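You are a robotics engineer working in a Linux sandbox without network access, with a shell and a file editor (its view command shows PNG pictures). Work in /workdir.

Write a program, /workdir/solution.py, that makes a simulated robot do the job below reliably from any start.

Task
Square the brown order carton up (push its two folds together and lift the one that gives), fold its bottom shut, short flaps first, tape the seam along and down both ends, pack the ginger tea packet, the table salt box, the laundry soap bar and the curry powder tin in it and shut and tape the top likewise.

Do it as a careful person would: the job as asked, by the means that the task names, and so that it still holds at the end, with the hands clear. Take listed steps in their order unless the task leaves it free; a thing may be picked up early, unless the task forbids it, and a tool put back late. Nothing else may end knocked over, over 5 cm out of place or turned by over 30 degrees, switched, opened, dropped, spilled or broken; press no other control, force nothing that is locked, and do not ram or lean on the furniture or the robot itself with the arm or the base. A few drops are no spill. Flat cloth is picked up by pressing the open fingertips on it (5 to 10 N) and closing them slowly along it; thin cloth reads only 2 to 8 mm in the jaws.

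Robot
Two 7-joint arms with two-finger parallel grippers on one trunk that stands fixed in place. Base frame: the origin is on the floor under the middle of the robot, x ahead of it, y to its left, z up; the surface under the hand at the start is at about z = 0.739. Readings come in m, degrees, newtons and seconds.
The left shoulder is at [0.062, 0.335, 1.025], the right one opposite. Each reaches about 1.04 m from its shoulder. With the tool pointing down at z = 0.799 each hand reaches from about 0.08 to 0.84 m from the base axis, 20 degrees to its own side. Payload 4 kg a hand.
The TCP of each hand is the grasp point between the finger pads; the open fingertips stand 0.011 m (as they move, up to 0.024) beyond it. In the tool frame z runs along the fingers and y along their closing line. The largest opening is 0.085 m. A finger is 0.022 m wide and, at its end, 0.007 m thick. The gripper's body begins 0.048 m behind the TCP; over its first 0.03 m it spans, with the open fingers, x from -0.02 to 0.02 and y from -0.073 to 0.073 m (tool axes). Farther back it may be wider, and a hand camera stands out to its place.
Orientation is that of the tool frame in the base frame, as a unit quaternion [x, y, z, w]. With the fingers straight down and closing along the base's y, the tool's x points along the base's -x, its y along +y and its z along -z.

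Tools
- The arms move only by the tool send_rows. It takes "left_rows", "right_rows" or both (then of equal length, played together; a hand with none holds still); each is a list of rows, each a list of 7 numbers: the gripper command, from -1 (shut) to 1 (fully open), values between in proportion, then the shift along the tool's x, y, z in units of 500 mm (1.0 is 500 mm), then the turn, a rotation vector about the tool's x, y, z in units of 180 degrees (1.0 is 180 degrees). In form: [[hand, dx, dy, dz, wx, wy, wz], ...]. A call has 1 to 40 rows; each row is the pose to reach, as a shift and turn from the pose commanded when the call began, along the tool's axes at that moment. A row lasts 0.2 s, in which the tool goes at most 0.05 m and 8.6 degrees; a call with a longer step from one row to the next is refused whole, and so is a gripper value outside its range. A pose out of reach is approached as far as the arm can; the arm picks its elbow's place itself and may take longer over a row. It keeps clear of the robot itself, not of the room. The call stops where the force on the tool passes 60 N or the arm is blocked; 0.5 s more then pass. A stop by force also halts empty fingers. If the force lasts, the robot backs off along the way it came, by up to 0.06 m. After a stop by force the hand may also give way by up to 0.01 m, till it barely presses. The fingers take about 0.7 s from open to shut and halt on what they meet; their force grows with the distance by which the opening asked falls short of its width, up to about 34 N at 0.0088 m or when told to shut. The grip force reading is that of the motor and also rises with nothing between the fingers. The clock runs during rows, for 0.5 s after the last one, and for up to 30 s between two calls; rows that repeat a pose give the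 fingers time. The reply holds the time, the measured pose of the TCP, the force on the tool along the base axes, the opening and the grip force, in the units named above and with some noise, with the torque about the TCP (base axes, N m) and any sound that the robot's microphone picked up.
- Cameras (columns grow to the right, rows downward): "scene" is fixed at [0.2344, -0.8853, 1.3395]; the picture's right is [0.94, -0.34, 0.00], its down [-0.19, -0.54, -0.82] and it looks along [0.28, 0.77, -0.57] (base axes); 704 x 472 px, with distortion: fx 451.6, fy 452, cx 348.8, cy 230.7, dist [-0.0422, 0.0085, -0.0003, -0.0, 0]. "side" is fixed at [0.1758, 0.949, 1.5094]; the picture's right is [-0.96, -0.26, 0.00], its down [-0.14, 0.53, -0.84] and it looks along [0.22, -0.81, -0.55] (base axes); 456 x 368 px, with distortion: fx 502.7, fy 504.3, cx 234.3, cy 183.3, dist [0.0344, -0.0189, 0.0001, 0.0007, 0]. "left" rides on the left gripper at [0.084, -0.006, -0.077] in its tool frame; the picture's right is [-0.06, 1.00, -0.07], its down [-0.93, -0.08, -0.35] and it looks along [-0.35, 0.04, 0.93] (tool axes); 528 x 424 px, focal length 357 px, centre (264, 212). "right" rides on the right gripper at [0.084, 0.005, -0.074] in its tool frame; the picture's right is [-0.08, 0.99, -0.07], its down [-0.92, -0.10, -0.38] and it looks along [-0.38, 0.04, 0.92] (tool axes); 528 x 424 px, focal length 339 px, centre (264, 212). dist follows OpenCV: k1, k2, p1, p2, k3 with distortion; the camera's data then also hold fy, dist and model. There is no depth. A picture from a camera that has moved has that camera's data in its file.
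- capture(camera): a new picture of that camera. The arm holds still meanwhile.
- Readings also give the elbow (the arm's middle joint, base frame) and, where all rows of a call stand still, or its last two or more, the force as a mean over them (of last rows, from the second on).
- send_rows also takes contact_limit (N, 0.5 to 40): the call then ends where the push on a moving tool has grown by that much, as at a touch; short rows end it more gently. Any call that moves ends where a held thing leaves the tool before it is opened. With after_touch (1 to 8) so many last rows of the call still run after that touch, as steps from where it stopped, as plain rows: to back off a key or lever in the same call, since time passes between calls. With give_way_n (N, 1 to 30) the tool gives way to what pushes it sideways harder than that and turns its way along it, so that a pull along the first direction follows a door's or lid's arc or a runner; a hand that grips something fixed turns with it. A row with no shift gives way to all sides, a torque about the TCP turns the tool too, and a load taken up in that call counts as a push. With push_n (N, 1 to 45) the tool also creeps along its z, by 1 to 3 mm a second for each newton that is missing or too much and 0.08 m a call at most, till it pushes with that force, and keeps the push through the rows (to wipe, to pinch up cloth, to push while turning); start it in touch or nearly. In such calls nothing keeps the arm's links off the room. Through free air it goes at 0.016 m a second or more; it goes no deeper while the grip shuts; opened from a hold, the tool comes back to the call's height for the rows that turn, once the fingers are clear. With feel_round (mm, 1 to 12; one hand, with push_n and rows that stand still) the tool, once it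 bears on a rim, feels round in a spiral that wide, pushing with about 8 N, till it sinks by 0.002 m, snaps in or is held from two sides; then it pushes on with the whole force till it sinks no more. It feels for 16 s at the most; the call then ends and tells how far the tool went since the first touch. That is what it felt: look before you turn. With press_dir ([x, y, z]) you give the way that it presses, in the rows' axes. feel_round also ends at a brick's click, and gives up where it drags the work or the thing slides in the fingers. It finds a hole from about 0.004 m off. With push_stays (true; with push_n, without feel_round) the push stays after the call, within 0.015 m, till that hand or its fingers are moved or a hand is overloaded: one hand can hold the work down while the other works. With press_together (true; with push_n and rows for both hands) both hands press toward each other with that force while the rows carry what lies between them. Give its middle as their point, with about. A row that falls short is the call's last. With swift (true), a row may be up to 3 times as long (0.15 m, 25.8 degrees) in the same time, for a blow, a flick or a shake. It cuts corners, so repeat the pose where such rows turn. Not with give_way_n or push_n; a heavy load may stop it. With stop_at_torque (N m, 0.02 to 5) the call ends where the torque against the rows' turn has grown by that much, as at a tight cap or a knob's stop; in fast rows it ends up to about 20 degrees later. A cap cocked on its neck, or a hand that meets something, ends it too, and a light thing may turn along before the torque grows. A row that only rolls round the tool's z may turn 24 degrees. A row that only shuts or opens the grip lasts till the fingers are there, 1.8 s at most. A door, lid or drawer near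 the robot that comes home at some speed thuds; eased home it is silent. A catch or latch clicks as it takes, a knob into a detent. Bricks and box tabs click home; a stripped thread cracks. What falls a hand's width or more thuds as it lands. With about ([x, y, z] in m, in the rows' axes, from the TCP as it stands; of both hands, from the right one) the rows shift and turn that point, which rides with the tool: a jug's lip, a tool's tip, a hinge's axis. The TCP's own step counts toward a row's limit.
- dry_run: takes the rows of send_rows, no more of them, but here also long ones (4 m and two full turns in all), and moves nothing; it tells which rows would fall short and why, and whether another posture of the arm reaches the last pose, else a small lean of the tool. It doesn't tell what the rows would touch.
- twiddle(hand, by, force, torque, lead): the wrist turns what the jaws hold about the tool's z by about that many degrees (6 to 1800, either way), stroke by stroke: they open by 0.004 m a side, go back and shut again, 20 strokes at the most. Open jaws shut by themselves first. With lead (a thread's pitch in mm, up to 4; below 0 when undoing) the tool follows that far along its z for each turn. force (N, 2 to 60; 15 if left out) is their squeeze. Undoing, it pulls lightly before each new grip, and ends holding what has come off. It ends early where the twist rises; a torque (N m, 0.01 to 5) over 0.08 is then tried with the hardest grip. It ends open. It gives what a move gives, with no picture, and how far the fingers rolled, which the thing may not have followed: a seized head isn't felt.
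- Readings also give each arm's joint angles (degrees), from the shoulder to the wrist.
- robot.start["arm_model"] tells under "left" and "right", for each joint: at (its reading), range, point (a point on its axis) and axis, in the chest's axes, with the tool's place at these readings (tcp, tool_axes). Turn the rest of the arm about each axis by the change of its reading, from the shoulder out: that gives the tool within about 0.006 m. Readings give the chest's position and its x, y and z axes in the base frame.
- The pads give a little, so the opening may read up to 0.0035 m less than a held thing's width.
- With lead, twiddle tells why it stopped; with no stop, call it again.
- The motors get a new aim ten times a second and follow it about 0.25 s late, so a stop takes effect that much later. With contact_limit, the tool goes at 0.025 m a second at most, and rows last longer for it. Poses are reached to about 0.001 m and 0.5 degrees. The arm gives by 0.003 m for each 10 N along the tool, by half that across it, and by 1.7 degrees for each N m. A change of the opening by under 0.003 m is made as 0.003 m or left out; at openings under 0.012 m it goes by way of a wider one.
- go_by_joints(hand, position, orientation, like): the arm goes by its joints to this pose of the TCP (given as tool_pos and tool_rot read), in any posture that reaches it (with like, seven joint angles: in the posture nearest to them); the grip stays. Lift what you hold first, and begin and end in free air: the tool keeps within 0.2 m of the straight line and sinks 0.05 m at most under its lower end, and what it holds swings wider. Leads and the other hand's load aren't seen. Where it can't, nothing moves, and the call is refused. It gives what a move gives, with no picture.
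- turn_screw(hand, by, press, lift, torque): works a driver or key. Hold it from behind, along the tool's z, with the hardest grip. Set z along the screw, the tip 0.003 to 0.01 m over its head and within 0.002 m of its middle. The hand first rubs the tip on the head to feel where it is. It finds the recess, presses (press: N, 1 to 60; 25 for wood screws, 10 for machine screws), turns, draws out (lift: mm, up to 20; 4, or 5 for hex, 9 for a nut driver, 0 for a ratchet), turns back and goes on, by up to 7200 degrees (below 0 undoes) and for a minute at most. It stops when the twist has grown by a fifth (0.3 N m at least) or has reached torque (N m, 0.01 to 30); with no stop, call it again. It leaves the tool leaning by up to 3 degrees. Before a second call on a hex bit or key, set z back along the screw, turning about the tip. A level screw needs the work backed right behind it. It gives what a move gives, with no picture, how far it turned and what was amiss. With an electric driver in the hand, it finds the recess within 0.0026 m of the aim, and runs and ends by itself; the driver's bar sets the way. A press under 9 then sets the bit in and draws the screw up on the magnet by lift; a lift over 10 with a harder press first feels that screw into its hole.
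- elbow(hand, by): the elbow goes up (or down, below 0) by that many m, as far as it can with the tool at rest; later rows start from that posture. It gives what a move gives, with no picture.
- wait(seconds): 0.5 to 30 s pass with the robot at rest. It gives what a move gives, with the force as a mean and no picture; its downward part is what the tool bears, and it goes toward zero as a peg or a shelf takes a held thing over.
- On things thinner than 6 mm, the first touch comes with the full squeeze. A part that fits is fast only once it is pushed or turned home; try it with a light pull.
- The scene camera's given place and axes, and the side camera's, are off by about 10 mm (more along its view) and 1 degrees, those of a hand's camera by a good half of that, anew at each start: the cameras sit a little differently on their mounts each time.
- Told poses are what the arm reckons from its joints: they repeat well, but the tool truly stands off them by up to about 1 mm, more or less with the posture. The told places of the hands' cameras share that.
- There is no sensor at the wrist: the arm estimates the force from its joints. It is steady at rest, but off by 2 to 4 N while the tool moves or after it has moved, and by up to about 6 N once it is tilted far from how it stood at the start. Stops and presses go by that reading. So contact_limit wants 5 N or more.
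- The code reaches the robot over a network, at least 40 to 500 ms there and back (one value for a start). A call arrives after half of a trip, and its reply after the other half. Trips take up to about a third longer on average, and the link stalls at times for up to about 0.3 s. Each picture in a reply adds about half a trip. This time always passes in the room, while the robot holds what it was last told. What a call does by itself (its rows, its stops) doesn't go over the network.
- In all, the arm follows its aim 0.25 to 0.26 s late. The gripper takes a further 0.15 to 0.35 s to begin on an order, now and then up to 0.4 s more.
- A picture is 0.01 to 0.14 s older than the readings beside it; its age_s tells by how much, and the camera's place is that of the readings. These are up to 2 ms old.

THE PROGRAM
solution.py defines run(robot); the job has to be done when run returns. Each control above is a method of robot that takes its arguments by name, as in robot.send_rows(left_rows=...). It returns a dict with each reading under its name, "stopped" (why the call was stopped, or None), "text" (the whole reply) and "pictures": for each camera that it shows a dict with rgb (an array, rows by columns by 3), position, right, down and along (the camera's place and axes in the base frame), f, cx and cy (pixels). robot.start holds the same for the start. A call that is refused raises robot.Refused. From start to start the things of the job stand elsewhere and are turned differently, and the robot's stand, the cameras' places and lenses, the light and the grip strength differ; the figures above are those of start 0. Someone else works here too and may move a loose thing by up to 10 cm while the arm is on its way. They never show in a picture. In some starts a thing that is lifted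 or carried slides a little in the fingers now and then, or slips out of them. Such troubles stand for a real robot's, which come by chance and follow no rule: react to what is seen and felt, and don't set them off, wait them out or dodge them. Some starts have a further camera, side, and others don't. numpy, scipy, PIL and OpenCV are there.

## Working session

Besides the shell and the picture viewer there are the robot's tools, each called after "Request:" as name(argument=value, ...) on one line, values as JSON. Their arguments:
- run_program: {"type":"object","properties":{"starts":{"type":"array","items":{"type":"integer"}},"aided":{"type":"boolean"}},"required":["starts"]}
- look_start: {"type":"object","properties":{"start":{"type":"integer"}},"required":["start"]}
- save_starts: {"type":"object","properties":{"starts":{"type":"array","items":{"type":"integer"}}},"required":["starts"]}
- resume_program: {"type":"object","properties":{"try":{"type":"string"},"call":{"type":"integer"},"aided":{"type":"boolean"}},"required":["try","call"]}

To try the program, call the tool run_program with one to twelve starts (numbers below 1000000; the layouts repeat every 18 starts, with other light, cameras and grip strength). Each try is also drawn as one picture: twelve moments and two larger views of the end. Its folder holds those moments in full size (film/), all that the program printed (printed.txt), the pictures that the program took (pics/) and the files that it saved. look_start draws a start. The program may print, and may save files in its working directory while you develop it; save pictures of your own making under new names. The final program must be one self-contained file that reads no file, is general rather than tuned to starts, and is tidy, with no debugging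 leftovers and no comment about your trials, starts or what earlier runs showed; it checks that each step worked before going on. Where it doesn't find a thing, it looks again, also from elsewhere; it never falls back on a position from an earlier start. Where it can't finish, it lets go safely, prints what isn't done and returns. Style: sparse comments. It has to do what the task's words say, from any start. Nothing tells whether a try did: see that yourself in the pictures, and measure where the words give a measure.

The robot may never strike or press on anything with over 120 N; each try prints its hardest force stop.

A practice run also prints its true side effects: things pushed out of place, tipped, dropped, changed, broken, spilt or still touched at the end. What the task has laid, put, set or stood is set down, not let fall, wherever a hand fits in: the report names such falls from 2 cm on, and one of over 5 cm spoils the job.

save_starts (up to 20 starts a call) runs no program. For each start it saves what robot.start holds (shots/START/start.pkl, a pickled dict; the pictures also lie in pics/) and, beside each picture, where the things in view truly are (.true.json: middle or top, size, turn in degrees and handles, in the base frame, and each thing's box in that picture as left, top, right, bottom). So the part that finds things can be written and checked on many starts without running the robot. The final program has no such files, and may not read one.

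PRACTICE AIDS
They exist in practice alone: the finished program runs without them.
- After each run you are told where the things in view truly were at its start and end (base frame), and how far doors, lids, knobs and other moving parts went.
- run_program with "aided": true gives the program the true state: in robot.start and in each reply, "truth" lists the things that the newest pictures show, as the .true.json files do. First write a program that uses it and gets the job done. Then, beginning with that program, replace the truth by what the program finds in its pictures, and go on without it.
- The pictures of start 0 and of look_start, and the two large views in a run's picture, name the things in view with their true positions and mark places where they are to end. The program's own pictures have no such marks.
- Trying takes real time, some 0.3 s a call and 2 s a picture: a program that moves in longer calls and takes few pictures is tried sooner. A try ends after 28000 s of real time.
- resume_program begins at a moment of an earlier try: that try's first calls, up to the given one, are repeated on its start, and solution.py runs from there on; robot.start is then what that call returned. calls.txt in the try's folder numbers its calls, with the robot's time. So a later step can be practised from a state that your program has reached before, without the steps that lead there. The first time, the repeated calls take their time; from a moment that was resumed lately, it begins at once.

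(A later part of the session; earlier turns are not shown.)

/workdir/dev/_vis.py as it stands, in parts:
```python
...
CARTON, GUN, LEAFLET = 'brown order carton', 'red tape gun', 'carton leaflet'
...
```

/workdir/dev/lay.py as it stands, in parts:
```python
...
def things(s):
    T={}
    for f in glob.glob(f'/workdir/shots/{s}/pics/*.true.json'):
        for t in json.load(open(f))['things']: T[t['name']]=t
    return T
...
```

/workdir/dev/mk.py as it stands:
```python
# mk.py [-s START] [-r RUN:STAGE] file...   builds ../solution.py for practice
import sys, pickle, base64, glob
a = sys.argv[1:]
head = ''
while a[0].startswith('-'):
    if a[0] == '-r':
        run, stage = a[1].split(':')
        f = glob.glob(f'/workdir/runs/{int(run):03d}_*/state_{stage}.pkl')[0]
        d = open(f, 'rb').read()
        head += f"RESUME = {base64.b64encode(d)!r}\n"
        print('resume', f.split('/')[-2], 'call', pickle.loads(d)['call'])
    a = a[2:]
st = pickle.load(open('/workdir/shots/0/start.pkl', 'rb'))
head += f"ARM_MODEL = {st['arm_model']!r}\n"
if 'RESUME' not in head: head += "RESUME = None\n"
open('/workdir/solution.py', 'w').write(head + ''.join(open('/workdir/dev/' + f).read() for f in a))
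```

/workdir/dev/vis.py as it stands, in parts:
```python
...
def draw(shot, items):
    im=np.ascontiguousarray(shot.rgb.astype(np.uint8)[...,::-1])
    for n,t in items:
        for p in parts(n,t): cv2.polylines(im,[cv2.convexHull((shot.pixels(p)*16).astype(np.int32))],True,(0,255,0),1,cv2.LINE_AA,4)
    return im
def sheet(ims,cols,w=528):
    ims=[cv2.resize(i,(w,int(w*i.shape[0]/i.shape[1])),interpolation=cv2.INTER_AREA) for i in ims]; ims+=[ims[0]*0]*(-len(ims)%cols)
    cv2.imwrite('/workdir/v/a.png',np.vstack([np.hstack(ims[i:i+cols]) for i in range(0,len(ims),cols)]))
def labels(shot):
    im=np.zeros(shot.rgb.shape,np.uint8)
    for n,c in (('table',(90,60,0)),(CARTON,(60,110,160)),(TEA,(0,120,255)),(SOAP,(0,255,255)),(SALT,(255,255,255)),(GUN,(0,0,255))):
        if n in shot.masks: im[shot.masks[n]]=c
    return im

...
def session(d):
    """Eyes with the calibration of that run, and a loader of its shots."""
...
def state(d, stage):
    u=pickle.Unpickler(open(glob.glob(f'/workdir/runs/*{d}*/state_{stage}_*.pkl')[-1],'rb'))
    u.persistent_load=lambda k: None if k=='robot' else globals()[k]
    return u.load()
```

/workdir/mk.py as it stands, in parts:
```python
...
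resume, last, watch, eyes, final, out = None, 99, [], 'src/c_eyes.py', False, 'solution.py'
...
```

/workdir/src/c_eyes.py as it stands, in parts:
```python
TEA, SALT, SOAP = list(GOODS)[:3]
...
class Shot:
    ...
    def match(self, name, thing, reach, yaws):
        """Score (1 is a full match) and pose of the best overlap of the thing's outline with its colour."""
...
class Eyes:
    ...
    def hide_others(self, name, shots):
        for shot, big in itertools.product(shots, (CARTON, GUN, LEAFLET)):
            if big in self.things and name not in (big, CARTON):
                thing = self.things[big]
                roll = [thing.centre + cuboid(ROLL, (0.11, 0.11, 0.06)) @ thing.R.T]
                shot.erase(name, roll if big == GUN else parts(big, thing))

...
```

Request:
run_program(starts=[210,211,212,213,214,215], aided=true)

```text
start 210: the program ran to its end; ended at 1134 s after 430 calls; force stops 0; side effects: none; picture: runs/063_start210/film.png
truly, at the start (base frame, m): brown order carton middle [0.43, -0.141, 0.733], turned -69.0 degrees; ginger tea packet middle [0.566, 0.252, 0.749], turned -18.0 degrees; brown order carton inside top [0.389, -0.157, 0.81], turned -69.0 degrees; table salt box middle [0.403, 0.092, 0.751], turned 91.0 degrees; laundry soap bar middle [0.556, 0.138, 0.748], turned -176.0 degrees; curry powder tin middle [0.449, 0.232, 0.752], turned -64.0 degrees; brown order carton back wall middle [0.484, -0.281, 0.742], turned to 178.0 degrees (shut 90.0, open 0.0); brown order carton back top flap middle [0.567, -0.248, 0.742], turned to 0.0 degrees (shut 90.0, open 0.0); brown order carton right wall middle [0.495, -0.309, 0.736], turned to 2.0 degrees (shut 90.0, open 0.0); brown order carton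 back bottom flap middle [0.402, -0.313, 0.742], turned to 0.0 degrees (shut 90.0, open 0.0); brown order carton right top flap middle [0.575, -0.278, 0.736], turned to -0.0 degrees (shut 90.0, open 0.0); brown order carton right bottom flap middle [0.416, -0.339, 0.736], turned to -0.0 degrees (shut 90.0, open 0.0); brown order carton left wall middle [0.419, -0.113, 0.74], turned to 2.0 degrees (shut 90.0, open 0.0); brown order carton front top flap middle [0.513, -0.109, 0.733], turned to 0.0 degrees (shut 90.0, open 0.0); brown order carton left top flap middle [0.498, -0.082, 0.74], turned to 0.0 degrees (shut 90.0, open 0.0); brown order carton front bottom flap middle [0.347, -0.173, 0.733], turned to 0.0 degrees (shut 90.0, open 0.0)
truly, at the end (base frame, m): brown order carton middle [0.464, 0.002, 0.784], turned 18.0 degrees; ginger tea packet middle [0.453, -0.085, 0.756], turned -71.0 degrees; brown order carton inside top [0.487, -0.071, 0.739], turned 18.0 degrees; table salt box middle [0.451, -0.083, 0.794], turned 109.0 degrees; laundry soap bar middle [0.525, -0.059, 0.755], turned 108.0 degrees; curry powder tin middle [0.525, -0.059, 0.793], turned -41.0 degrees; brown order carton front top flap middle [0.476, -0.034, 0.834], turned to 90.3 degrees (shut 90.0, open 0.0); brown order carton back top flap middle [0.5, -0.107, 0.835], turned to 89.8 degrees (shut 90.0, open 0.0); brown order carton left top flap middle [0.423, -0.092, 0.831], turned to 90.0 degrees (shut 90.0, open 0.0); brown order carton right top flap middle [0.553, -0.049, 0.831], turned to 90.0 degrees (shut 90.0, open 0.0); brown order carton back wall middle [0.512, -0.143, 0.784], turned to 90.5 degrees (shut 90.0, open 0.0); brown order carton left wall middle [0.386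, -0.104, 0.784], turned to 89.5 degrees (shut 90.0, open 0.0); brown order carton right wall middle [0.59, -0.038, 0.784], turned to 89.5 degrees (shut 90.0, open 0.0); brown order carton front bottom flap middle [0.476, -0.034, 0.733], turned to 90.0 degrees (shut 90.0, open 0.0); brown order carton back bottom flap middle [0.5, -0.107, 0.733], turned to 90.0 degrees (shut 90.0, open 0.0); brown order carton left bottom flap middle [0.423, -0.092, 0.737], turned to 89.7 degrees (shut 90.0, open 0.0)
truly, parts that move: brown order carton back wall turns from 90 (shut) to 0 (open) degrees: 178 at the start, 45 to 178 on the way, 90.5 at the end; brown order carton back top flap turns from 90 (shut) to 0 (open) degrees: 0 at the start, -80.3 to 90.3 on the way, 89.8 at the end; brown order carton right wall turns from 90 (shut) to 0 (open) degrees: 2 at the start, 2 to 135 on the way, 89.5 at the end; brown order carton back bottom flap turns from 90 (shut) to 0 (open) degrees: 0 at the start, 0 to 90.3 on the way, 90 at the end; brown order carton right top flap turns from 90 (shut) to 0 (open) degrees: -0 at the start, -1.6 to 95.4 on the way, 90 at the end; brown order carton right bottom flap turns from 90 (shut) to 0 (open) degrees: -0 at the start, -0.4 to 94.4 on the way, 89.7 at the end; brown order carton left wall turns from 90 (shut) to 0 (open) degrees: 2 at the start, 2 to 135 on the way, 89.5 at the end; brown order carton front top flap turns from 90 (shut) to 0 (open) degrees: 0 at the start, -79.5 to 90.6 on the way, 90.3 at the end
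reached 14 end setbacks 0

start 211: the program ran to its end; ended at 1218 s after 443 calls; force stops 0; side effects: none; picture: runs/063_start211/film.png
truly, at the start (base frame, m): brown order carton middle [0.483, -0.032, 0.75], turned -66.0 degrees; ginger tea packet middle [0.506, 0.148, 0.766], turned -99.0 degrees; brown order carton inside top [0.442, -0.05, 0.827], turned -66.0 degrees; table salt box middle [0.392, 0.275, 0.768], turned -169.0 degrees; laundry soap bar middle [0.379, 0.134, 0.765], turned 85.0 degrees; curry powder tin middle [0.585, 0.317, 0.769], turned 80.0 degrees; brown order carton back bottom flap middle [0.462, -0.205, 0.759], turned to 0.0 degrees (shut 90.0, open 0.0); brown order carton front bottom flap middle [0.402, -0.067, 0.75], turned to 0.0 degrees (shut 90.0, open 0.0); brown order carton left bottom flap middle [0.393, -0.038, 0.757], turned to 0.0 degrees (shut 90.0, open 0.0); brown order carton back wall middle [0.543, -0.169, 0.759], turned to 178.0 degrees (shut 90.0, open 0.0); brown order carton right bottom flap middle [0.478, -0.231, 0.753], turned to -0.0 degrees (shut 90.0, open 0.0); brown order carton left wall middle [0.471, -0.004, 0.757], turned to 2.0 degrees (shut 90.0, open 0.0); brown order carton right wall middle [0.556, -0.197, 0.753], turned to 2.0 degrees (shut 90.0, open 0.0); brown order carton back top flap middle [0.625, -0.133, 0.759], turned to 0.0 degrees (shut 90.0, open 0.0); brown order carton left top flap middle [0.548, 0.03, 0.757], turned to 0.0 degrees (shut 90.0, open 0.0); brown order carton front top flap middle [0.564, 0.004, 0.75], turned to 0.0 degrees (shut 90.0, open 0.0)
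truly, at the end (base frame, m): brown order carton middle [0.467, 0.064, 0.801], turned 19.0 degrees; ginger tea packet middle [0.458, -0.018, 0.773], turned -71.0 degrees; brown order carton inside top [0.492, -0.009, 0.756], turned 19.0 degrees; table salt box middle [0.456, -0.019, 0.811], turned 109.0 degrees; laundry soap bar middle [0.53, 0.005, 0.772], turned 109.0 degrees; curry powder tin middle [0.528, 0.007, 0.81], turned 6.0 degrees; brown order carton front top flap middle [0.479, 0.028, 0.851], turned to 90.3 degrees (shut 90.0, open 0.0); brown order carton back top flap middle [0.507, -0.044, 0.851], turned to 90.3 degrees (shut 90.0, open 0.0); brown order carton left top flap middle [0.428, -0.03, 0.848], turned to 90.0 degrees (shut 90.0, open 0.0); brown order carton right top flap middle [0.559, 0.013, 0.848], turned to 90.0 degrees (shut 90.0, open 0.0); brown order carton back wall middle [0.519, -0.081, 0.801], turned to 91.3 degrees (shut 90.0, open 0.0); brown order carton left wall middle [0.392, -0.043, 0.801], turned to 88.7 degrees (shut 90.0, open 0.0); brown order carton right wall middle [0.595, 0.026, 0.801], turned to 88.7 degrees (shut 90.0, open 0.0); brown order carton front bottom flap middle [0.479, 0.028, 0.75], turned to 90.0 degrees (shut 90.0, open 0.0); brown order carton back bottom flap middle [0.507, -0.044, 0.75], turned to 90.0 degrees (shut 90.0, open 0.0); brown order carton left bottom flap middle [0.428, -0.03, 0.754], turned to 89.7 degrees (shut 90.0, open 0.0)
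truly, parts that move: brown order carton back bottom flap turns from 90 (shut) to 0 (open) degrees: 0 at the start, 0 to 90.3 on the way, 90 at the end; brown order carton front bottom flap turns from 90 (shut) to 0 (open) degrees: 0 at the start, 0 to 90.5 on the way, 90 at the end; brown order carton left bottom flap turns from 90 (shut) to 0 (open) degrees: 0 at the start, 0 to 93.2 on the way, 89.7 at the end; brown order carton back wall turns from 90 (shut) to 0 (open) degrees: 178 at the start, 47 to 178 on the way, 91.3 at the end; brown order carton right bottom flap turns from 90 (shut) to 0 (open) degrees: -0 at the start, -0.5 to 93.8 on the way, 89.7 at the end; brown order carton left wall turns from 90 (shut) to 0 (open) degrees: 2 at the start, 2 to 133.1 on the way, 88.7 at the end; brown order carton right wall turns from 90 (shut) to 0 (open) degrees: 2 at the start, 2 to 133.1 on the way, 88.7 at the end; brown order carton back top flap turns from 90 (shut) to 0 (open) degrees: 0 at the start, -77.8 to 90.3 on the way, 90.3 at the end
reached 14 end setbacks 1

start 212: the program ran to its end; ended at 1015 s after 361 calls; force stops 0; side effects: none; picture: runs/063_start212/film.png
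truly, at the start (base frame, m): brown order carton middle [0.524, -0.171, 0.737], turned -125.0 degrees; ginger tea packet middle [0.353, 0.266, 0.753], turned -102.0 degrees; brown order carton inside top [0.488, -0.146, 0.814], turned -125.0 degrees; table salt box middle [0.385, 0.049, 0.755], turned -117.0 degrees; laundry soap bar middle [0.555, 0.195, 0.752], turned -160.0 degrees; curry powder tin middle [0.498, 0.088, 0.756], turned 49.0 degrees; brown order carton left wall middle [0.541, -0.147, 0.743], turned to 2.0 degrees (shut 90.0, open 0.0); brown order carton back wall middle [0.438, -0.294, 0.746], turned to 178.0 degrees (shut 90.0, open 0.0); brown order carton left top flap middle [0.611, -0.196, 0.743], turned to 0.0 degrees (shut 90.0, open 0.0); brown order carton left bottom flap middle [0.472, -0.098, 0.743], turned to 0.0 degrees (shut 90.0, open 0.0); brown order carton front top flap middle [0.597, -0.222, 0.737], turned to 0.0 degrees (shut 90.0, open 0.0); brown order carton front bottom flap middle [0.451, -0.12, 0.737], turned to 0.0 degrees (shut 90.0, open 0.0); brown order carton back top flap middle [0.51, -0.345, 0.746], turned to 0.0 degrees (shut 90.0, open 0.0); brown order carton back bottom flap middle [0.365, -0.243, 0.746], turned to 0.0 degrees (shut 90.0, open 0.0); brown order carton right wall middle [0.42, -0.319, 0.739], turned to 2.0 degrees (shut 90.0, open 0.0); brown order carton right top flap middle [0.49, -0.367, 0.739], turned to -0.0 degrees (shut 90.0, open 0.0)
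truly, at the end (base frame, m): brown order carton middle [0.482, -0.068, 0.787], turned 14.0 degrees; ginger tea packet middle [0.466, -0.152, 0.76], turned -76.0 degrees; brown order carton inside top [0.5, -0.143, 0.743], turned 14.0 degrees; table salt box middle [0.36, 0.06, 0.755], turned -132.0 degrees; laundry soap bar middle [0.54, -0.133, 0.759], turned 105.0 degrees; curry powder tin middle [0.542, -0.134, 0.797], turned 73.0 degrees; brown order carton front top flap middle [0.476, -0.043, 0.866], turned to -43.1 degrees (shut 90.0, open 0.0); brown order carton back top flap middle [0.529, -0.242, 0.866], turned to -43.0 degrees (shut 90.0, open 0.0); brown order carton left top flap middle [0.398, -0.168, 0.872], turned to -0.4 degrees (shut 90.0, open 0.0); brown order carton right top flap middle [0.607, -0.116, 0.872], turned to -1.5 degrees (shut 90.0, open 0.0); brown order carton back wall middle [0.523, -0.216, 0.787], turned to 91.6 degrees (shut 90.0, open 0.0); brown order carton left wall middle [0.399, -0.168, 0.787], turned to 88.4 degrees (shut 90.0, open 0.0); brown order carton right wall middle [0.606, -0.117, 0.787], turned to 88.4 degrees (shut 90.0, open 0.0); brown order carton front bottom flap middle [0.491, -0.105, 0.737], turned to 90.1 degrees (shut 90.0, open 0.0); brown order carton left bottom flap middle [0.435, -0.158, 0.741], turned to 89.8 degrees (shut 90.0, open 0.0); brown order carton back bottom flap middle [0.513, -0.179, 0.737], turned to 90.1 degrees (shut 90.0, open 0.0)
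truly, parts that move: brown order carton left wall turns from 90 (shut) to 0 (open) degrees: 2 at the start, 2 to 133.7 on the way, 88.4 at the end; brown order carton back wall turns from 90 (shut) to 0 (open) degrees: 178 at the start, 46.3 to 178 on the way, 91.6 at the end; brown order carton left top flap turns from 90 (shut) to 0 (open) degrees: 0 at the start, -0.4 to 0.4 on the way, -0.4 at the end; brown order carton left bottom flap turns from 90 (shut) to 0 (open) degrees: 0 at the start, -0.4 to 94.9 on the way, 89.8 at the end; brown order carton front top flap turns from 90 (shut) to 0 (open) degrees: 0 at the start, -79.5 to 1.4 on the way, -43.1 at the end; brown order carton front bottom flap turns from 90 (shut) to 0 (open) degrees: 0 at the start, 0 to 90.5 on the way, 90.1 at the end; brown order carton back top flap turns from 90 (shut) to 0 (open) degrees: 0 at the start, -79.7 to 4.2 on the way, -43 at the end; brown order carton back bottom flap turns from 90 (shut) to 0 (open) degrees: 0 at the start, 0 to 90.3 on the way, 90.1 at the end
reached 11 pack the goods setbacks 5

start 213: the program ran to its end; ended at 1247 s after 429 calls; force stops 0; side effects: none; picture: runs/063_start213/film.png
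truly, at the start (base frame, m): ginger tea packet middle [0.374, 0.031, 0.757], turned -156.0 degrees; brown order carton inside top [0.298, -0.185, 0.817], turned -86.0 degrees; table salt box middle [0.616, 0.056, 0.759], turned -158.0 degrees; laundry soap bar middle [0.609, -0.103, 0.756], turned 138.0 degrees; curry powder tin middle [0.531, 0.152, 0.76], turned 163.0 degrees; brown order carton back top flap middle [0.441, -0.326, 0.75], turned to 0.0 degrees (shut 90.0, open 0.0); brown order carton right top flap middle [0.439, -0.356, 0.743], turned to -0.0 degrees (shut 90.0, open 0.0); brown order carton back wall middle [0.353, -0.332, 0.75], turned to 178.0 degrees (shut 90.0, open 0.0); brown order carton right wall middle [0.355, -0.362, 0.743], turned to 2.0 degrees (shut 90.0, open 0.0); carton leaflet middle [0.774, -0.296, 0.872], turned -107.0 degrees; brown order carton front top flap middle [0.431, -0.176, 0.741], turned to 0.0 degrees (shut 90.0, open 0.0); brown order carton right bottom flap middle [0.27, -0.368, 0.743], turned to -0.0 degrees (shut 90.0, open 0.0); brown order carton back bottom flap middle [0.264, -0.338, 0.75], turned to 0.0 degrees (shut 90.0, open 0.0); brown order carton left top flap middle [0.425, -0.146, 0.747], turned to 0.0 degrees (shut 90.0, open 0.0); red tape gun middle [0.401, -0.662, 0.768], turned -14.0 degrees; brown order carton left wall middle [0.34, -0.152, 0.747], turned to 2.0 degrees (shut 90.0, open 0.0)
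truly, at the end (base frame, m): brown order carton middle [0.481, -0.062, 0.791], turned 14.0 degrees; ginger tea packet middle [0.464, -0.146, 0.764], turned 104.0 degrees; brown order carton inside top [0.499, -0.136, 0.747], turned 14.0 degrees; table salt box middle [0.464, -0.147, 0.802], turned -76.0 degrees; laundry soap bar middle [0.538, -0.128, 0.763], turned 104.0 degrees; curry powder tin middle [0.54, -0.128, 0.801], turned -176.0 degrees; brown order carton front top flap middle [0.49, -0.099, 0.842], turned to 90.3 degrees (shut 90.0, open 0.0); brown order carton back top flap middle [0.51, -0.174, 0.842], turned to 90.0 degrees (shut 90.0, open 0.0); brown order carton left top flap middle [0.433, -0.153, 0.838], turned to 90.0 degrees (shut 90.0, open 0.0); brown order carton right top flap middle [0.567, -0.12, 0.838], turned to 90.0 degrees (shut 90.0, open 0.0); brown order carton back wall middle [0.519, -0.211, 0.791], turned to 90.5 degrees (shut 90.0, open 0.0); brown order carton left wall middle [0.396, -0.162, 0.791], turned to 89.5 degrees (shut 90.0, open 0.0); brown order carton right wall middle [0.604, -0.111, 0.791], turned to 89.5 degrees (shut 90.0, open 0.0); brown order carton front bottom flap middle [0.49, -0.099, 0.741], turned to 90.0 degrees (shut 90.0, open 0.0); brown order carton left bottom flap middle [0.433, -0.153, 0.744], turned to 89.7 degrees (shut 90.0, open 0.0); brown order carton back bottom flap middle [0.51, -0.174, 0.741], turned to 90.0 degrees (shut 90.0, open 0.0)
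truly, parts that move: brown order carton back top flap turns from 90 (shut) to 0 (open) degrees: 0 at the start, -79.5 to 90.3 on the way, 90 at the end; brown order carton right top flap turns from 90 (shut) to 0 (open) degrees: -0 at the start, -2.7 to 95.4 on the way, 90 at the end; brown order carton back wall turns from 90 (shut) to 0 (open) degrees: 178 at the start, 46.9 to 178 on the way, 90.5 at the end; brown order carton right wall turns from 90 (shut) to 0 (open) degrees: 2 at the start, 2 to 133.1 on the way, 89.5 at the end; brown order carton front top flap turns from 90 (shut) to 0 (open) degrees: 0 at the start, -79.1 to 90.6 on the way, 90.3 at the end; brown order carton right bottom flap turns from 90 (shut) to 0 (open) degrees: -0 at the start, -0 to 95.5 on the way, 89.7 at the end; brown order carton back bottom flap turns from 90 (shut) to 0 (open) degrees: 0 at the start, 0 to 90.3 on the way, 90 at the end; brown order carton left top flap turns from 90 (shut) to 0 (open) degrees: 0 at the start, -1 to 97.1 on the way, 90 at the end
reached 14 end setbacks 1

start 214: the program ran to its end; ended at 1186 s after 470 calls; force stops 0; side effects: none; picture: runs/063_start214/film.png
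truly, at the start (base frame, m): brown order carton middle [0.631, -0.185, 0.733], turned -130.0 degrees; ginger tea packet middle [0.683, 0.081, 0.749], turned 164.0 degrees; brown order carton inside top [0.597, -0.156, 0.809], turned -130.0 degrees; table salt box middle [0.388, -0.147, 0.751], turned -46.0 degrees; laundry soap bar middle [0.422, 0.041, 0.748], turned -45.0 degrees; curry powder tin middle [0.763, -0.014, 0.752], turned 151.0 degrees; brown order carton back bottom flap middle [0.467, -0.243, 0.742], turned to 0.0 degrees (shut 90.0, open 0.0); brown order carton right bottom flap middle [0.451, -0.269, 0.735], turned to -0.0 degrees (shut 90.0, open 0.0); brown order carton back wall middle [0.535, -0.3, 0.742], turned to 178.0 degrees (shut 90.0, open 0.0); brown order carton right wall middle [0.516, -0.323, 0.735], turned to 2.0 degrees (shut 90.0, open 0.0); brown order carton back top flap middle [0.603, -0.357, 0.742], turned to 0.0 degrees (shut 90.0, open 0.0); brown order carton right top flap middle [0.581, -0.377, 0.735], turned to -0.0 degrees (shut 90.0, open 0.0); brown order carton left bottom flap middle [0.585, -0.107, 0.739], turned to 0.0 degrees (shut 90.0, open 0.0); brown order carton front bottom flap middle [0.563, -0.128, 0.733], turned to 0.0 degrees (shut 90.0, open 0.0); brown order carton left wall middle [0.65, -0.161, 0.739], turned to 2.0 degrees (shut 90.0, open 0.0); brown order carton front top flap middle [0.699, -0.241, 0.733], turned to 0.0 degrees (shut 90.0, open 0.0)
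truly, at the end (base frame, m): brown order carton middle [0.479, -0.062, 0.783], turned 14.0 degrees; ginger tea packet middle [0.463, -0.146, 0.756], turned 104.0 degrees; brown order carton inside top [0.498, -0.136, 0.739], turned 14.0 degrees; table salt box middle [0.462, -0.145, 0.794], turned -76.0 degrees; laundry soap bar middle [0.535, -0.127, 0.755], turned -76.0 degrees; curry powder tin middle [0.537, -0.128, 0.793], turned -124.0 degrees; brown order carton back top flap middle [0.508, -0.174, 0.834], turned to 90.2 degrees (shut 90.0, open 0.0); brown order carton left top flap middle [0.432, -0.153, 0.83], turned to 90.0 degrees (shut 90.0, open 0.0); brown order carton front top flap middle [0.489, -0.099, 0.834], turned to 90.3 degrees (shut 90.0, open 0.0); brown order carton right top flap middle [0.565, -0.12, 0.83], turned to 90.0 degrees (shut 90.0, open 0.0); brown order carton back wall middle [0.518, -0.211, 0.783], turned to 90.5 degrees (shut 90.0, open 0.0); brown order carton left wall middle [0.395, -0.162, 0.783], turned to 89.5 degrees (shut 90.0, open 0.0); brown order carton right wall middle [0.602, -0.11, 0.783], turned to 89.5 degrees (shut 90.0, open 0.0); brown order carton left bottom flap middle [0.432, -0.153, 0.736], turned to 89.7 degrees (shut 90.0, open 0.0); brown order carton back bottom flap middle [0.508, -0.174, 0.733], turned to 90.0 degrees (shut 90.0, open 0.0); brown order carton front bottom flap middle [0.489, -0.099, 0.733], turned to 90.0 degrees (shut 90.0, open 0.0)
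truly, parts that move: brown order carton back bottom flap turns from 90 (shut) to 0 (open) degrees: 0 at the start, 0 to 90.3 on the way, 90 at the end; brown order carton right bottom flap turns from 90 (shut) to 0 (open) degrees: -0 at the start, -0 to 93.9 on the way, 89.7 at the end; brown order carton back wall turns from 90 (shut) to 0 (open) degrees: 178 at the start, 47.3 to 178 on the way, 90.5 at the end; brown order carton right wall turns from 90 (shut) to 0 (open) degrees: 2 at the start, 2 to 132.7 on the way, 89.5 at the end; brown order carton back top flap turns from 90 (shut) to 0 (open) degrees: 0 at the start, -79.9 to 90.3 on the way, 90.2 at the end; brown order carton right top flap turns from 90 (shut) to 0 (open) degrees: -0 at the start, -1.5 to 95.4 on the way, 90 at the end; brown order carton left bottom flap turns from 90 (shut) to 0 (open) degrees: 0 at the start, -0.1 to 94.3 on the way, 89.7 at the end; brown order carton front bottom flap turns from 90 (shut) to 0 (open) degrees: 0 at the start, 0 to 90.6 on the way, 90 at the end
reached 14 end setbacks 0

start 215: the program ran to its end; ended at 1132 s after 395 calls; force stops 0; side effects: none; picture: runs/063_start215/film.png
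truly, at the start (base frame, m): brown order carton middle [0.515, 0.007, 0.746], turned -71.0 degrees; ginger tea packet middle [0.343, 0.229, 0.762], turned 49.0 degrees; brown order carton inside top [0.473, -0.008, 0.822], turned -71.0 degrees; table salt box middle [0.285, 0.405, 0.764], turned -116.0 degrees; laundry soap bar middle [0.591, 0.37, 0.761], turned 117.0 degrees; curry powder tin middle [0.476, 0.312, 0.765], turned -131.0 degrees; brown order carton front bottom flap middle [0.431, -0.023, 0.746], turned to 0.0 degrees (shut 90.0, open 0.0); brown order carton left bottom flap middle [0.425, 0.007, 0.752], turned to 0.0 degrees (shut 90.0, open 0.0); brown order carton back bottom flap middle [0.48, -0.164, 0.755], turned to 0.0 degrees (shut 90.0, open 0.0); brown order carton left wall middle [0.505, 0.035, 0.752], turned to 2.0 degrees (shut 90.0, open 0.0); brown order carton back wall middle [0.564, -0.135, 0.755], turned to 178.0 degrees (shut 90.0, open 0.0); brown order carton right bottom flap middle [0.494, -0.191, 0.748], turned to -0.0 degrees (shut 90.0, open 0.0); brown order carton right wall middle [0.574, -0.164, 0.748], turned to 2.0 degrees (shut 90.0, open 0.0); brown order carton left top flap middle [0.585, 0.063, 0.752], turned to 0.0 degrees (shut 90.0, open 0.0); brown order carton front top flap middle [0.599, 0.036, 0.746], turned to 0.0 degrees (shut 90.0, open 0.0); brown order carton back top flap middle [0.648, -0.106, 0.755], turned to 0.0 degrees (shut 90.0, open 0.0)
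truly, at the end (base frame, m): brown order carton middle [0.437, 0.05, 0.796], turned 25.0 degrees; ginger tea packet middle [0.504, -0.007, 0.769], turned -65.0 degrees; brown order carton inside top [0.469, -0.02, 0.752], turned 25.0 degrees; table salt box middle [0.505, -0.003, 0.807], turned -65.0 degrees; laundry soap bar middle [0.435, -0.036, 0.768], turned 115.0 degrees; curry powder tin middle [0.434, -0.036, 0.806], turned 163.0 degrees; brown order carton front top flap middle [0.453, 0.015, 0.847], turned to 90.3 degrees (shut 90.0, open 0.0); brown order carton back top flap middle [0.486, -0.055, 0.847], turned to 90.3 degrees (shut 90.0, open 0.0); brown order carton right top flap middle [0.532, 0.009, 0.843], turned to 90.0 degrees (shut 90.0, open 0.0); brown order carton left top flap middle [0.407, -0.048, 0.843], turned to 90.0 degrees (shut 90.0, open 0.0); brown order carton back wall middle [0.502, -0.089, 0.796], turned to 90.5 degrees (shut 90.0, open 0.0); brown order carton right wall middle [0.567, 0.025, 0.796], turned to 89.5 degrees (shut 90.0, open 0.0); brown order carton left wall middle [0.372, -0.065, 0.796], turned to 89.5 degrees (shut 90.0, open 0.0); brown order carton left bottom flap middle [0.407, -0.048, 0.749], turned to 89.7 degrees (shut 90.0, open 0.0); brown order carton front bottom flap middle [0.453, 0.015, 0.746], turned to 90.0 degrees (shut 90.0, open 0.0); brown order carton back bottom flap middle [0.486, -0.055, 0.746], turned to 90.0 degrees (shut 90.0, open 0.0)
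truly, parts that move: brown order carton front bottom flap turns from 90 (shut) to 0 (open) degrees: 0 at the start, 0 to 90.6 on the way, 90 at the end; brown order carton left bottom flap turns from 90 (shut) to 0 (open) degrees: 0 at the start, -0.3 to 94.3 on the way, 89.7 at the end; brown order carton back bottom flap turns from 90 (shut) to 0 (open) degrees: 0 at the start, 0 to 90.3 on the way, 90 at the end; brown order carton left wall turns from 90 (shut) to 0 (open) degrees: 2 at the start, 2 to 133.8 on the way, 89.5 at the end; brown order carton back wall turns from 90 (shut) to 0 (open) degrees: 178 at the start, 46.2 to 178 on the way, 90.5 at the end; brown order carton right bottom flap turns from 90 (shut) to 0 (open) degrees: -0 at the start, -0.3 to 94.3 on the way, 89.7 at the end; brown order carton right wall turns from 90 (shut) to 0 (open) degrees: 2 at the start, 2 to 133.8 on the way, 89.5 at the end; brown order carton left top flap turns from 90 (shut) to 0 (open) degrees: 0 at the start, -1.4 to 97 on the way, 90 at the end
reached 14 end setbacks 0
```

```bash
cd /workdir && dev/sum.py 063 | cut -c1-210 | awk '!s[$0]++'; grep -n "best transfer\|table salt" runs/063_start212/log.txt | cut -c1-170 | head -20
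```

```text
## 063_start210 layout 12
[0] station [0.49 -0.07 0.751] 200 95 flat [0.457 -0.21 0.737] in the way 3
[2] best draw_in motion [(1123, ('right', 25, -90))] r12-tape0@1/12
[2] find 109 s94 f98 brown orde err [-0.9 4. 1.8] dy0.0 corner 2.0 folds [0 0 0 0] moved [-3. -9.] 1
[3] find 132 s92 s89 s78 s70 f88 f43 f31 f19 brown orde err [-1.4 3.8 -0.1] dy0.1 corner 84.3 folds [0. 0. 0. 0.] moved [0. -11.] 0
[4] best tumble motion [(708, ('right', -30, 55))] rS708q6=113@16/17
[6] find 176 s54 f76 brown orde err [-4.7 0.8 -1.2] dy0.4 corner 90.8 folds [90. 90. 0. 0.] moved [-1. -4.] 1
[9] !! way line_up 13208 l16-r7:-10@26/27
[11] confirm 288 ginger tea f77/6
[11] 313 838s put:bot.attempt(raised(place, -0.001), |l F[0 0 0] gap46 g20 d[0 0 7] stopped in row 21 (left hand): CONTACT
[12] find 377 s56 f78 brown orde err [-3.7 0.9 -2.7] dy0.4 corner 88.6 folds [90. 90. 90. 90.] moved [-2. 1.] 0
[12] 387 1042s tape:travel |r F[0 4 -7] gap22 g41 q[-4 72 -20 43 -69 100 -62]
[12] GUN droop 3.5 slide 3 bias [-3.4 -0.2] true: nose +3.1 centre [5. -1. 1.]
   felt -9.0 0.3 -1.0 tape ......:...:.._...S|_... -1/11/R/2 -3/9/R/2 .:...:.....S| time 1133s
## 063_start211 layout 13
[0] station [0.49 0. 0.768] 200 95 flat [0.512 -0.1 0.754] in the way 3
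[1] 67 144s put:bot.attempt(raised(place, -0.001), |l F[0 1 2] gap50 g9 stopped in row 8 (left hand): CONTACT
[3] 123 296s square:crease, pace=0.012, hold= |l F[-1 0 -3] gap0 g31 |r F[0 0 2] gap85 g0 d[1 -13 13] stopped in row 7 (right hand): the held thing left the tool; the commanded pose is now the measured one
[11] Setback: the fingers missed the curry powder tin
[11] find 344 s104 s94 curry powd err [2.1 -1.3 -0.1] dy13.0 moved [-88. -17.] 0
   felt 8.0 0.3 -0.5 tape ......:...:.._...S|_......:...:.._...S| time 1217s
## 063_start212 layout 14
[0] find 46 s62 s56 s61 s44 f57 f21 f29 table salt err [394.6 3. -0.9] dy-39.0 None
[0] station [0.5 -0.14 0.754] 195 90 flat [0.482 -0.232 0.741] in the way 1
[3] 96 227s square:crease, pace=0.012, hold= |l F[0 -1 1] gap0 g19 |r F[-1 0 1] gap85 g0 d[2 -15 15] stopped in row 7 (right hand): the held thing left the tool; the commanded pose is now the measured one
[11] find 303 s79 s79 s59 f65 f40 f38 table salt err [419.1 -7.8 -0.4] dy-24.1 moved [-0. 0.] 0
[11] best transfer motion [(201704, ('left', 180, 10, -76))] lS28450q6=101@0/4,l9-leaflet-29@1/4
[11] !! way seize 168277 lS29479q6=103@5/7,l4-leaflet-22@6/7
[11] Setback: the left hand cannot get there: it found no way there; nothing moved
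[11] find 314 s79 s79 s60 f67 f42 f36 table salt err [419.2 -7.6 -0.4] dy-24.1 moved [0. 0.] 0
[11] best transfer motion [(201985, ('left', 180, 10, -76))] lS28465q6=101@0/4,l9-leaflet-29@1/4
[11] !! way seize 166577 lS29493q6=103@5/7,l4-leaflet-22@5/7
[11] find 324 s79 s79 s60 f68 f42 f38 table salt err [419. -8. -0.4] dy-23.8 moved [-0. -0.] 0
[11] best transfer motion [(201295, ('left', 180, 10, -76))] lS28399q6=101@0/4,l9-leaflet-29@1/4
[11] !! way seize 170376 lS29428q6=102@5/7,l4-leaflet-23@6/7
[11] find 336 s79 s79 s60 f67 f37 f39 table salt err [419. -7.9 -0.4] dy-24.1 moved [-0. 0.] 0
[11] best transfer motion [(201387, ('left', 180, 10, -76))] lS28432q6=101@0/4,l9-leaflet-29@1/4
[11] !! way seize 170261 lS29461q6=103@5/7,l4-leaflet-23@5/7
[11] find 346 s79 s80 s59 f65 f42 f38 table salt err [419.2 -7.9 -0.4] dy-24.0 moved [0. -0.] 0
[11] best transfer motion [(201749, ('left', 180, 10, -76))] lS28474q6=101@0/4,l9-leaflet-29@1/4
[11] !! way seize 168312 lS29502q6=103@5/7,l4-leaflet-22@5/7
[11] FAILED Traceback (most recent call last):
[11] <run_path>.Trouble: trying again did not help
   felt -5.9 0.8 0.1 tape _......:...:.._...S| time 1013s
## 063_start213 layout 15
[0] station [0.5 -0.14 0.758] 195 80 flat [0.349 -0.259 0.745] in the way 4
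[1] 97 236s put:travel |l F[2 0 0] gap47 g0 stopped in row 4 (left hand): the held thing left the tool; the commanded pose is now the measured one
[1] Setback: the left hand lost what it held
[6] GUN droop 2.2 slide 2 bias [-5.3 2.8] true: nose +2.2 centre [1. -1. 1.]
[6] GUN droop 2.3 slide 2 bias [-5.3 2.8] true: nose +2.0 centre [1. -1. 1.]
[8] !! way view 100236 lS100044q6=99@5/24
[11] find 334 s92 curry powd err [1.2 0.4 -1.2] dy2.0 moved [6. -28.] 0
[12] GUN droop 3.5 slide 3 bias [-5.2 3. ] true: nose +2.9 centre [1. -1. 1.]
   felt -1.6 0.4 -1.5 tape _......:....:....S|__.......:...:....S| time 1244s
## 063_start214 layout 16
[0] station [0.5 -0.14 0.75] 195 90 flat [0.583 -0.242 0.736] in the way 3
[3] 141 304s square:crease, pace=0.012, hold= |l F[1 -2 -1] gap0 g21 |r F[0 -2 -1] gap85 g0 d[0 -19 18] stopped in row 6 (right hand): the held thing left the tool; the commanded pose is now the measured one
[6] GUN droop 8.3 slide 5 bias [-7.6 6. ] true: nose +8.2 centre [4. -0. 5.]
[6] GUN droop 8.3 slide 5 bias [-7.6 6. ] true: nose +8.6 centre [5. -1. 5.]
[6] GUN droop 3.8 slide 3 bias [-7.6 6. ] true: nose +4.2 centre [2. -1. 3.]
[6] GUN droop 5.2 slide 4 bias [-7.6 6. ] true: nose +5.2 centre [3. -0. 3.]
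[6] GUN droop 7.0 slide 5 bias [-7.6 6. ] true: nose +6.5 centre [4. -0. 4.]
[6] GUN droop 5.0 slide 3 bias [-7.6 6. ] true: nose +4.5 centre [3. -0. 3.]
[6] GUN droop 6.0 slide 4 bias [-7.6 6. ] true: nose +5.3 centre [3. 0. 3.]
[6] GUN droop 3.5 slide 2 bias [-7.6 6. ] true: nose +3.1 centre [2. 0. 2.]
[11] !! way seize 1480 rS1320q7=153@0/20
   felt -10.0 0.8 0.1 tape ___ -2/7/-/0 . -2/7/-/-1 -1/7/-/0 0/8/-/-1 1/8/-/-1 2/8/-/0 3/9/RR/0 ....:...:.....S|_.......:..:.....S| time 1185s
## 063_start215 layout 17
[0] station [0.47 -0.02 0.763] 205 95 flat [0.54 -0.064 0.75 ] in the way 1
[8] best tumble motion [(884, ('left', -10, 55))] lS442q6=112@16/17,l7-leaflet5@15/17
[8] !! way view 100602 lS100442q6=112@0/20
   felt 3.4 0.5 -0.5 tape ......:...:.....S|_.......:..:.....S| time 1130s
37:   find 46 s62 s56 s61 s44 f57 f21 f29 table salt err [394.6   3.   -0.9] dy-39.0 None
49:   best transfer motion [(1, ('left', 0, 0, 0))] 
281:   best transfer motion [(2, ('right', 0, 0, 105))] 
301:   best transfer motion [(10, ('left', 0, 5, -75))] 
317:   best transfer motion [(2, ('left', 260, 10, -76))] 
332:   find 303 s79 s79 s59 f65 f40 f38 table salt err [419.1  -7.8  -0.4] dy-24.1 moved [-0.  0.] 0
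333:   best transfer motion [(201704, ('left', 180, 10, -76))] lS28450q6=101@0/4,l9-leaflet-29@1/4
345:   find 314 s79 s79 s60 f67 f42 f36 table salt err [419.2  -7.6  -0.4] dy-24.1 moved [0. 0.] 0
346:   best transfer motion [(201985, ('left', 180, 10, -76))] lS28465q6=101@0/4,l9-leaflet-29@1/4
357:   find 324 s79 s79 s60 f68 f42 f38 table salt err [419.   -8.   -0.4] dy-23.8 moved [-0. -0.] 0
358:   best transfer motion [(201295, ('left', 180, 10, -76))] lS28399q6=101@0/4,l9-leaflet-29@1/4
371:   find 336 s79 s79 s60 f67 f37 f39 table salt err [419.   -7.9  -0.4] dy-24.1 moved [-0.  0.] 0
372:   best transfer motion [(201387, ('left', 180, 10, -76))] lS28432q6=101@0/4,l9-leaflet-29@1/4
383:   find 346 s79 s80 s59 f65 f42 f38 table salt err [419.2  -7.9  -0.4] dy-24.0 moved [ 0. -0.] 0
384:   best transfer motion [(201749, ('left', 180, 10, -76))] lS28474q6=101@0/4,l9-leaflet-29@1/4
```

```bash
cd /workdir && sed -n 20,40p runs/063_start212/log.txt | cut -c1-130; cat > /tmp/t11.py <<'EOF'
exec(open('/workdir/dev/vis.py').read())
e,shot,ns=session('063_start212'); job=state('063_start212',1)[2]
print([n for n in ns if n<50], job.things[LEAFLET].centre, e.first.get(LEAFLET,{}).get('centre'))
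ims=[]
for n in map(int,sys.argv[1:]):
    s=shot(n); job.eyes.hide_others(SALT,[s]); ims+=[draw(s,[(k,job.things[k]) for k in (SALT,LEAFLET)]),labels(s)]
sheet(ims,4,320)
EOF
python3 /tmp/t11.py 46
```

```text
24 60s survey:travel   |r F[-1 -1  0] gap85 g0 q[-45  32 -28 120 -11  47 127]  
26 68s survey:travel   |r F[-1  0 -1] gap85 g0 q[  42   14    7   90   26   79 -104]  
28 71s survey:travel   |r F[0 0 0] gap85 g0 q[  40   27    9  122   24   47 -118]  
   calibrated 0.92 [5.3, 0.9, -9.6, -0.34, 0.13, 0.68] [0.0, -2.9, 3.5, 0.12, -0.43, 0.52]  err [1.9 1.8 0.9] dy0.0 corner 2.0 tin
30 76s survey:travel   |r F[ 0  2 -1] gap85 g0 q[-6 16 14 56 -5 85 -3]  
33 80s survey:travel   |r F[-2 -1  0] gap85 g0 q[ 65  11  34  96  22  71 -91]  
   find 34 s87 f94 brown orde err [2.3 2.2 0.9] dy0.1 corner 2.0 folds [0 0 0 0] | [0.524, -0.171, 0.737] y-125.0 t0 moved [4. 3.]
35 84s survey:travel   |r F[ 0  0 -1] gap85 g0 q[-17  11  11  91 -54  52  31]  
37 87s survey:travel   |r F[-1  1 -1] gap85 g0 q[-12  12   7  91 -53  51  30]  
   find 38 s88 f94 s94 f100 carton lea err [-16.2  -8.2  -1.9] dy0.3 None
39 91s survey:travel   |r F[-1  0  0] gap85 g0 q[-24  22  16  87 -30  55  52]  
   find 40 s81 s84 f98 red tape g err [ 1.3  0.4 -0.9] dy0.1 None
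41 94s survey:travel   |r F[ 0 -1  0] gap85 g0 q[-1 16 22 56 -8 86 -1]  
42 98s survey:travel   |l F[-2 -1  2] gap85 g0 q[-55  27 -49 121  -5  47 110]  
   find 43 s81 s89 s74 s84 f99 f22 f80 ginger tea err [ 0.3  0.9 -0.9] dy0.6 None
44 103s survey:travel   |l F[-2  0  2] gap85 g0 q[-18  69 -47  53   0  58 111]  
45 104s survey:travel   |l F[-2  0  2] gap85 g0 q[-19  68 -47  53   0  58 111]  
   find 46 s62 s56 s61 s44 f57 f21 f29 table salt err [394.6   3.   -0.9] dy-39.0 None
47 107s survey:travel   |l F[-2  0  1] gap85 g0 q[-26  45 -39  84   3  60  94]  
   find 48 s95 s90 s72 s78 f100 f25 f82 laundry so err [-0.2  0.7 -0.9] dy-0.2 None
49 110s survey:travel   |l F[-2  0  3] gap85 g0 q[-14  44 -41  87   4  59  94]  
[3, 4, 12, 15, 18, 20, 23, 25, 27, 29, 31, 32, 34, 36, 38, 40, 43, 46, 48] [ 0.8   -0.14   0.866] [0.816, -0.132, 0.868]
```

```bash
cd /workdir && python3 /tmp/t11.py 31 32 46 >/dev/null
```

```text
(no output)
```

View /workdir/v/a.png

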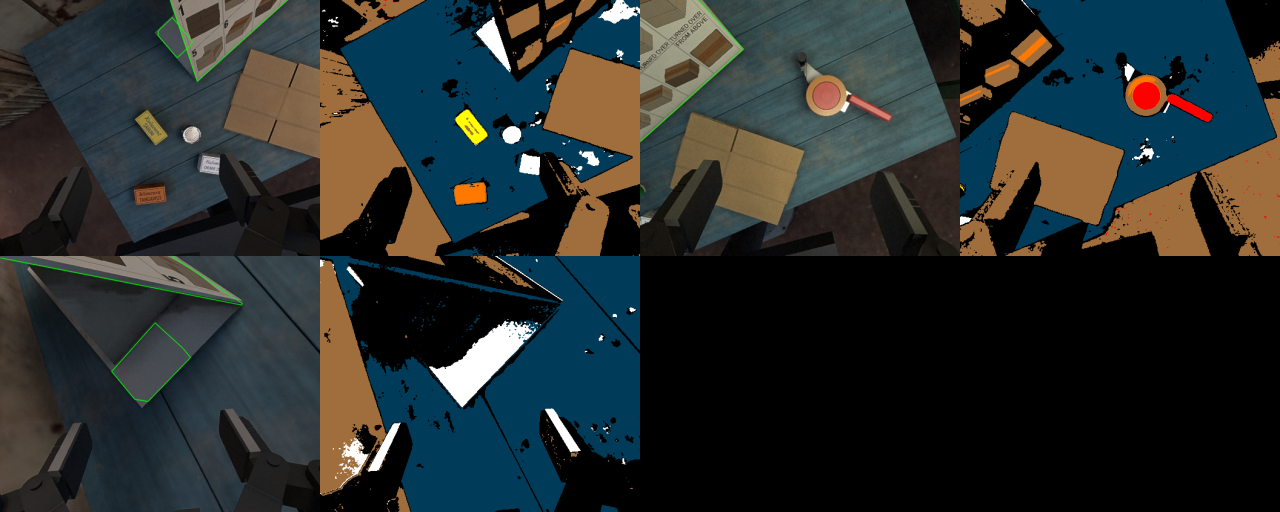

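```bash
cd /workdir && cat > dev/stat.py <<'EOF'
#!/usr/bin/env python3
import re,glob,collections,sys
D=collections.defaultdict(list)
for f in sorted(glob.glob('/workdir/runs/*/log.txt')):
    if int(f.split('/')[-2][:3])<int(sys.argv[1]): continue
    for l in open(f):
        m=re.match(r'\s+find (\d+) (.*?) (brown orde|ginger tea|table salt|laundry so|curry powd|red tape g|carton lea) (err \[(.*?)\])?',l)
        if m:
            fs=[int(x) for x in re.findall(r'f(\d+)',m[2])] or [int(x) for x in re.findall(r's(-?\d+)',m[2])][-1:]
            bad=m[5] and max(abs(float(x)) for x in m[5].split())>40
            D[m[3]+' BAD'*bool(bad)].append(max(fs))
        m=re.match(r'\s+confirm \d+ (.{10}) .*?[fs](-?\d+)',l)
        if m: D['confirm '+m[1]].append(int(m[2]))
for k,v in sorted(D.items()): print(k,len(v),sorted(v)[:10])
EOF
chmod +x dev/stat.py; dev/stat.py 57; dev/stat.py 44 | grep -v "confirm\|brown"
```

```text
brown orde 307 [67, 71, 72, 72, 74, 75, 75, 75, 75, 75]
carton lea 14 [88, 88, 88, 88, 91, 95, 96, 98, 98, 99]
confirm brown orde 14 [79, 85, 87, 89, 89, 91, 91, 91, 92, 92]
confirm curry powd 24 [85, 92, 94, 94, 94, 95, 97, 97, 98, 101]
confirm ginger tea 26 [65, 71, 75, 76, 77, 78, 78, 79, 82, 82]
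confirm laundry so 27 [78, 82, 84, 84, 85, 86, 91, 92, 94, 96]
confirm red tape g 31 [71, 72, 72, 72, 73, 73, 74, 75, 75, 75]
confirm table salt 24 [68, 70, 73, 73, 74, 75, 75, 75, 76, 76]
curry powd 38 [83, 86, 88, 90, 91, 92, 92, 93, 93, 93]
ginger tea 40 [91, 94, 94, 96, 96, 96, 96, 96, 97, 97]
laundry so 41 [98, 99, 99, 100, 100, 100, 100, 100, 100, 100]
red tape g 57 [96, 97, 97, 97, 97, 97, 97, 97, 98, 98]
table salt 37 [92, 100, 100, 100, 100, 100, 100, 100, 100, 100]
table salt BAD 6 [57, 65, 65, 67, 67, 68]
carton lea 21 [83, 88, 88, 88, 88, 90, 91, 92, 95, 95]
curry powd 57 [83, 86, 88, 90, 91, 91, 92, 92, 92, 92]
ginger tea 59 [91, 94, 94, 94, 95, 95, 96, 96, 96, 96]
laundry so 57 [92, 98, 99, 99, 99, 100, 100, 100, 100, 100]
red tape g 93 [95, 95, 96, 96, 97, 97, 97, 97, 97, 97]
table salt 53 [85, 92, 99, 99, 100, 100, 100, 100, 100, 100]
table salt BAD 6 [57, 65, 65, 67, 67, 68]
```

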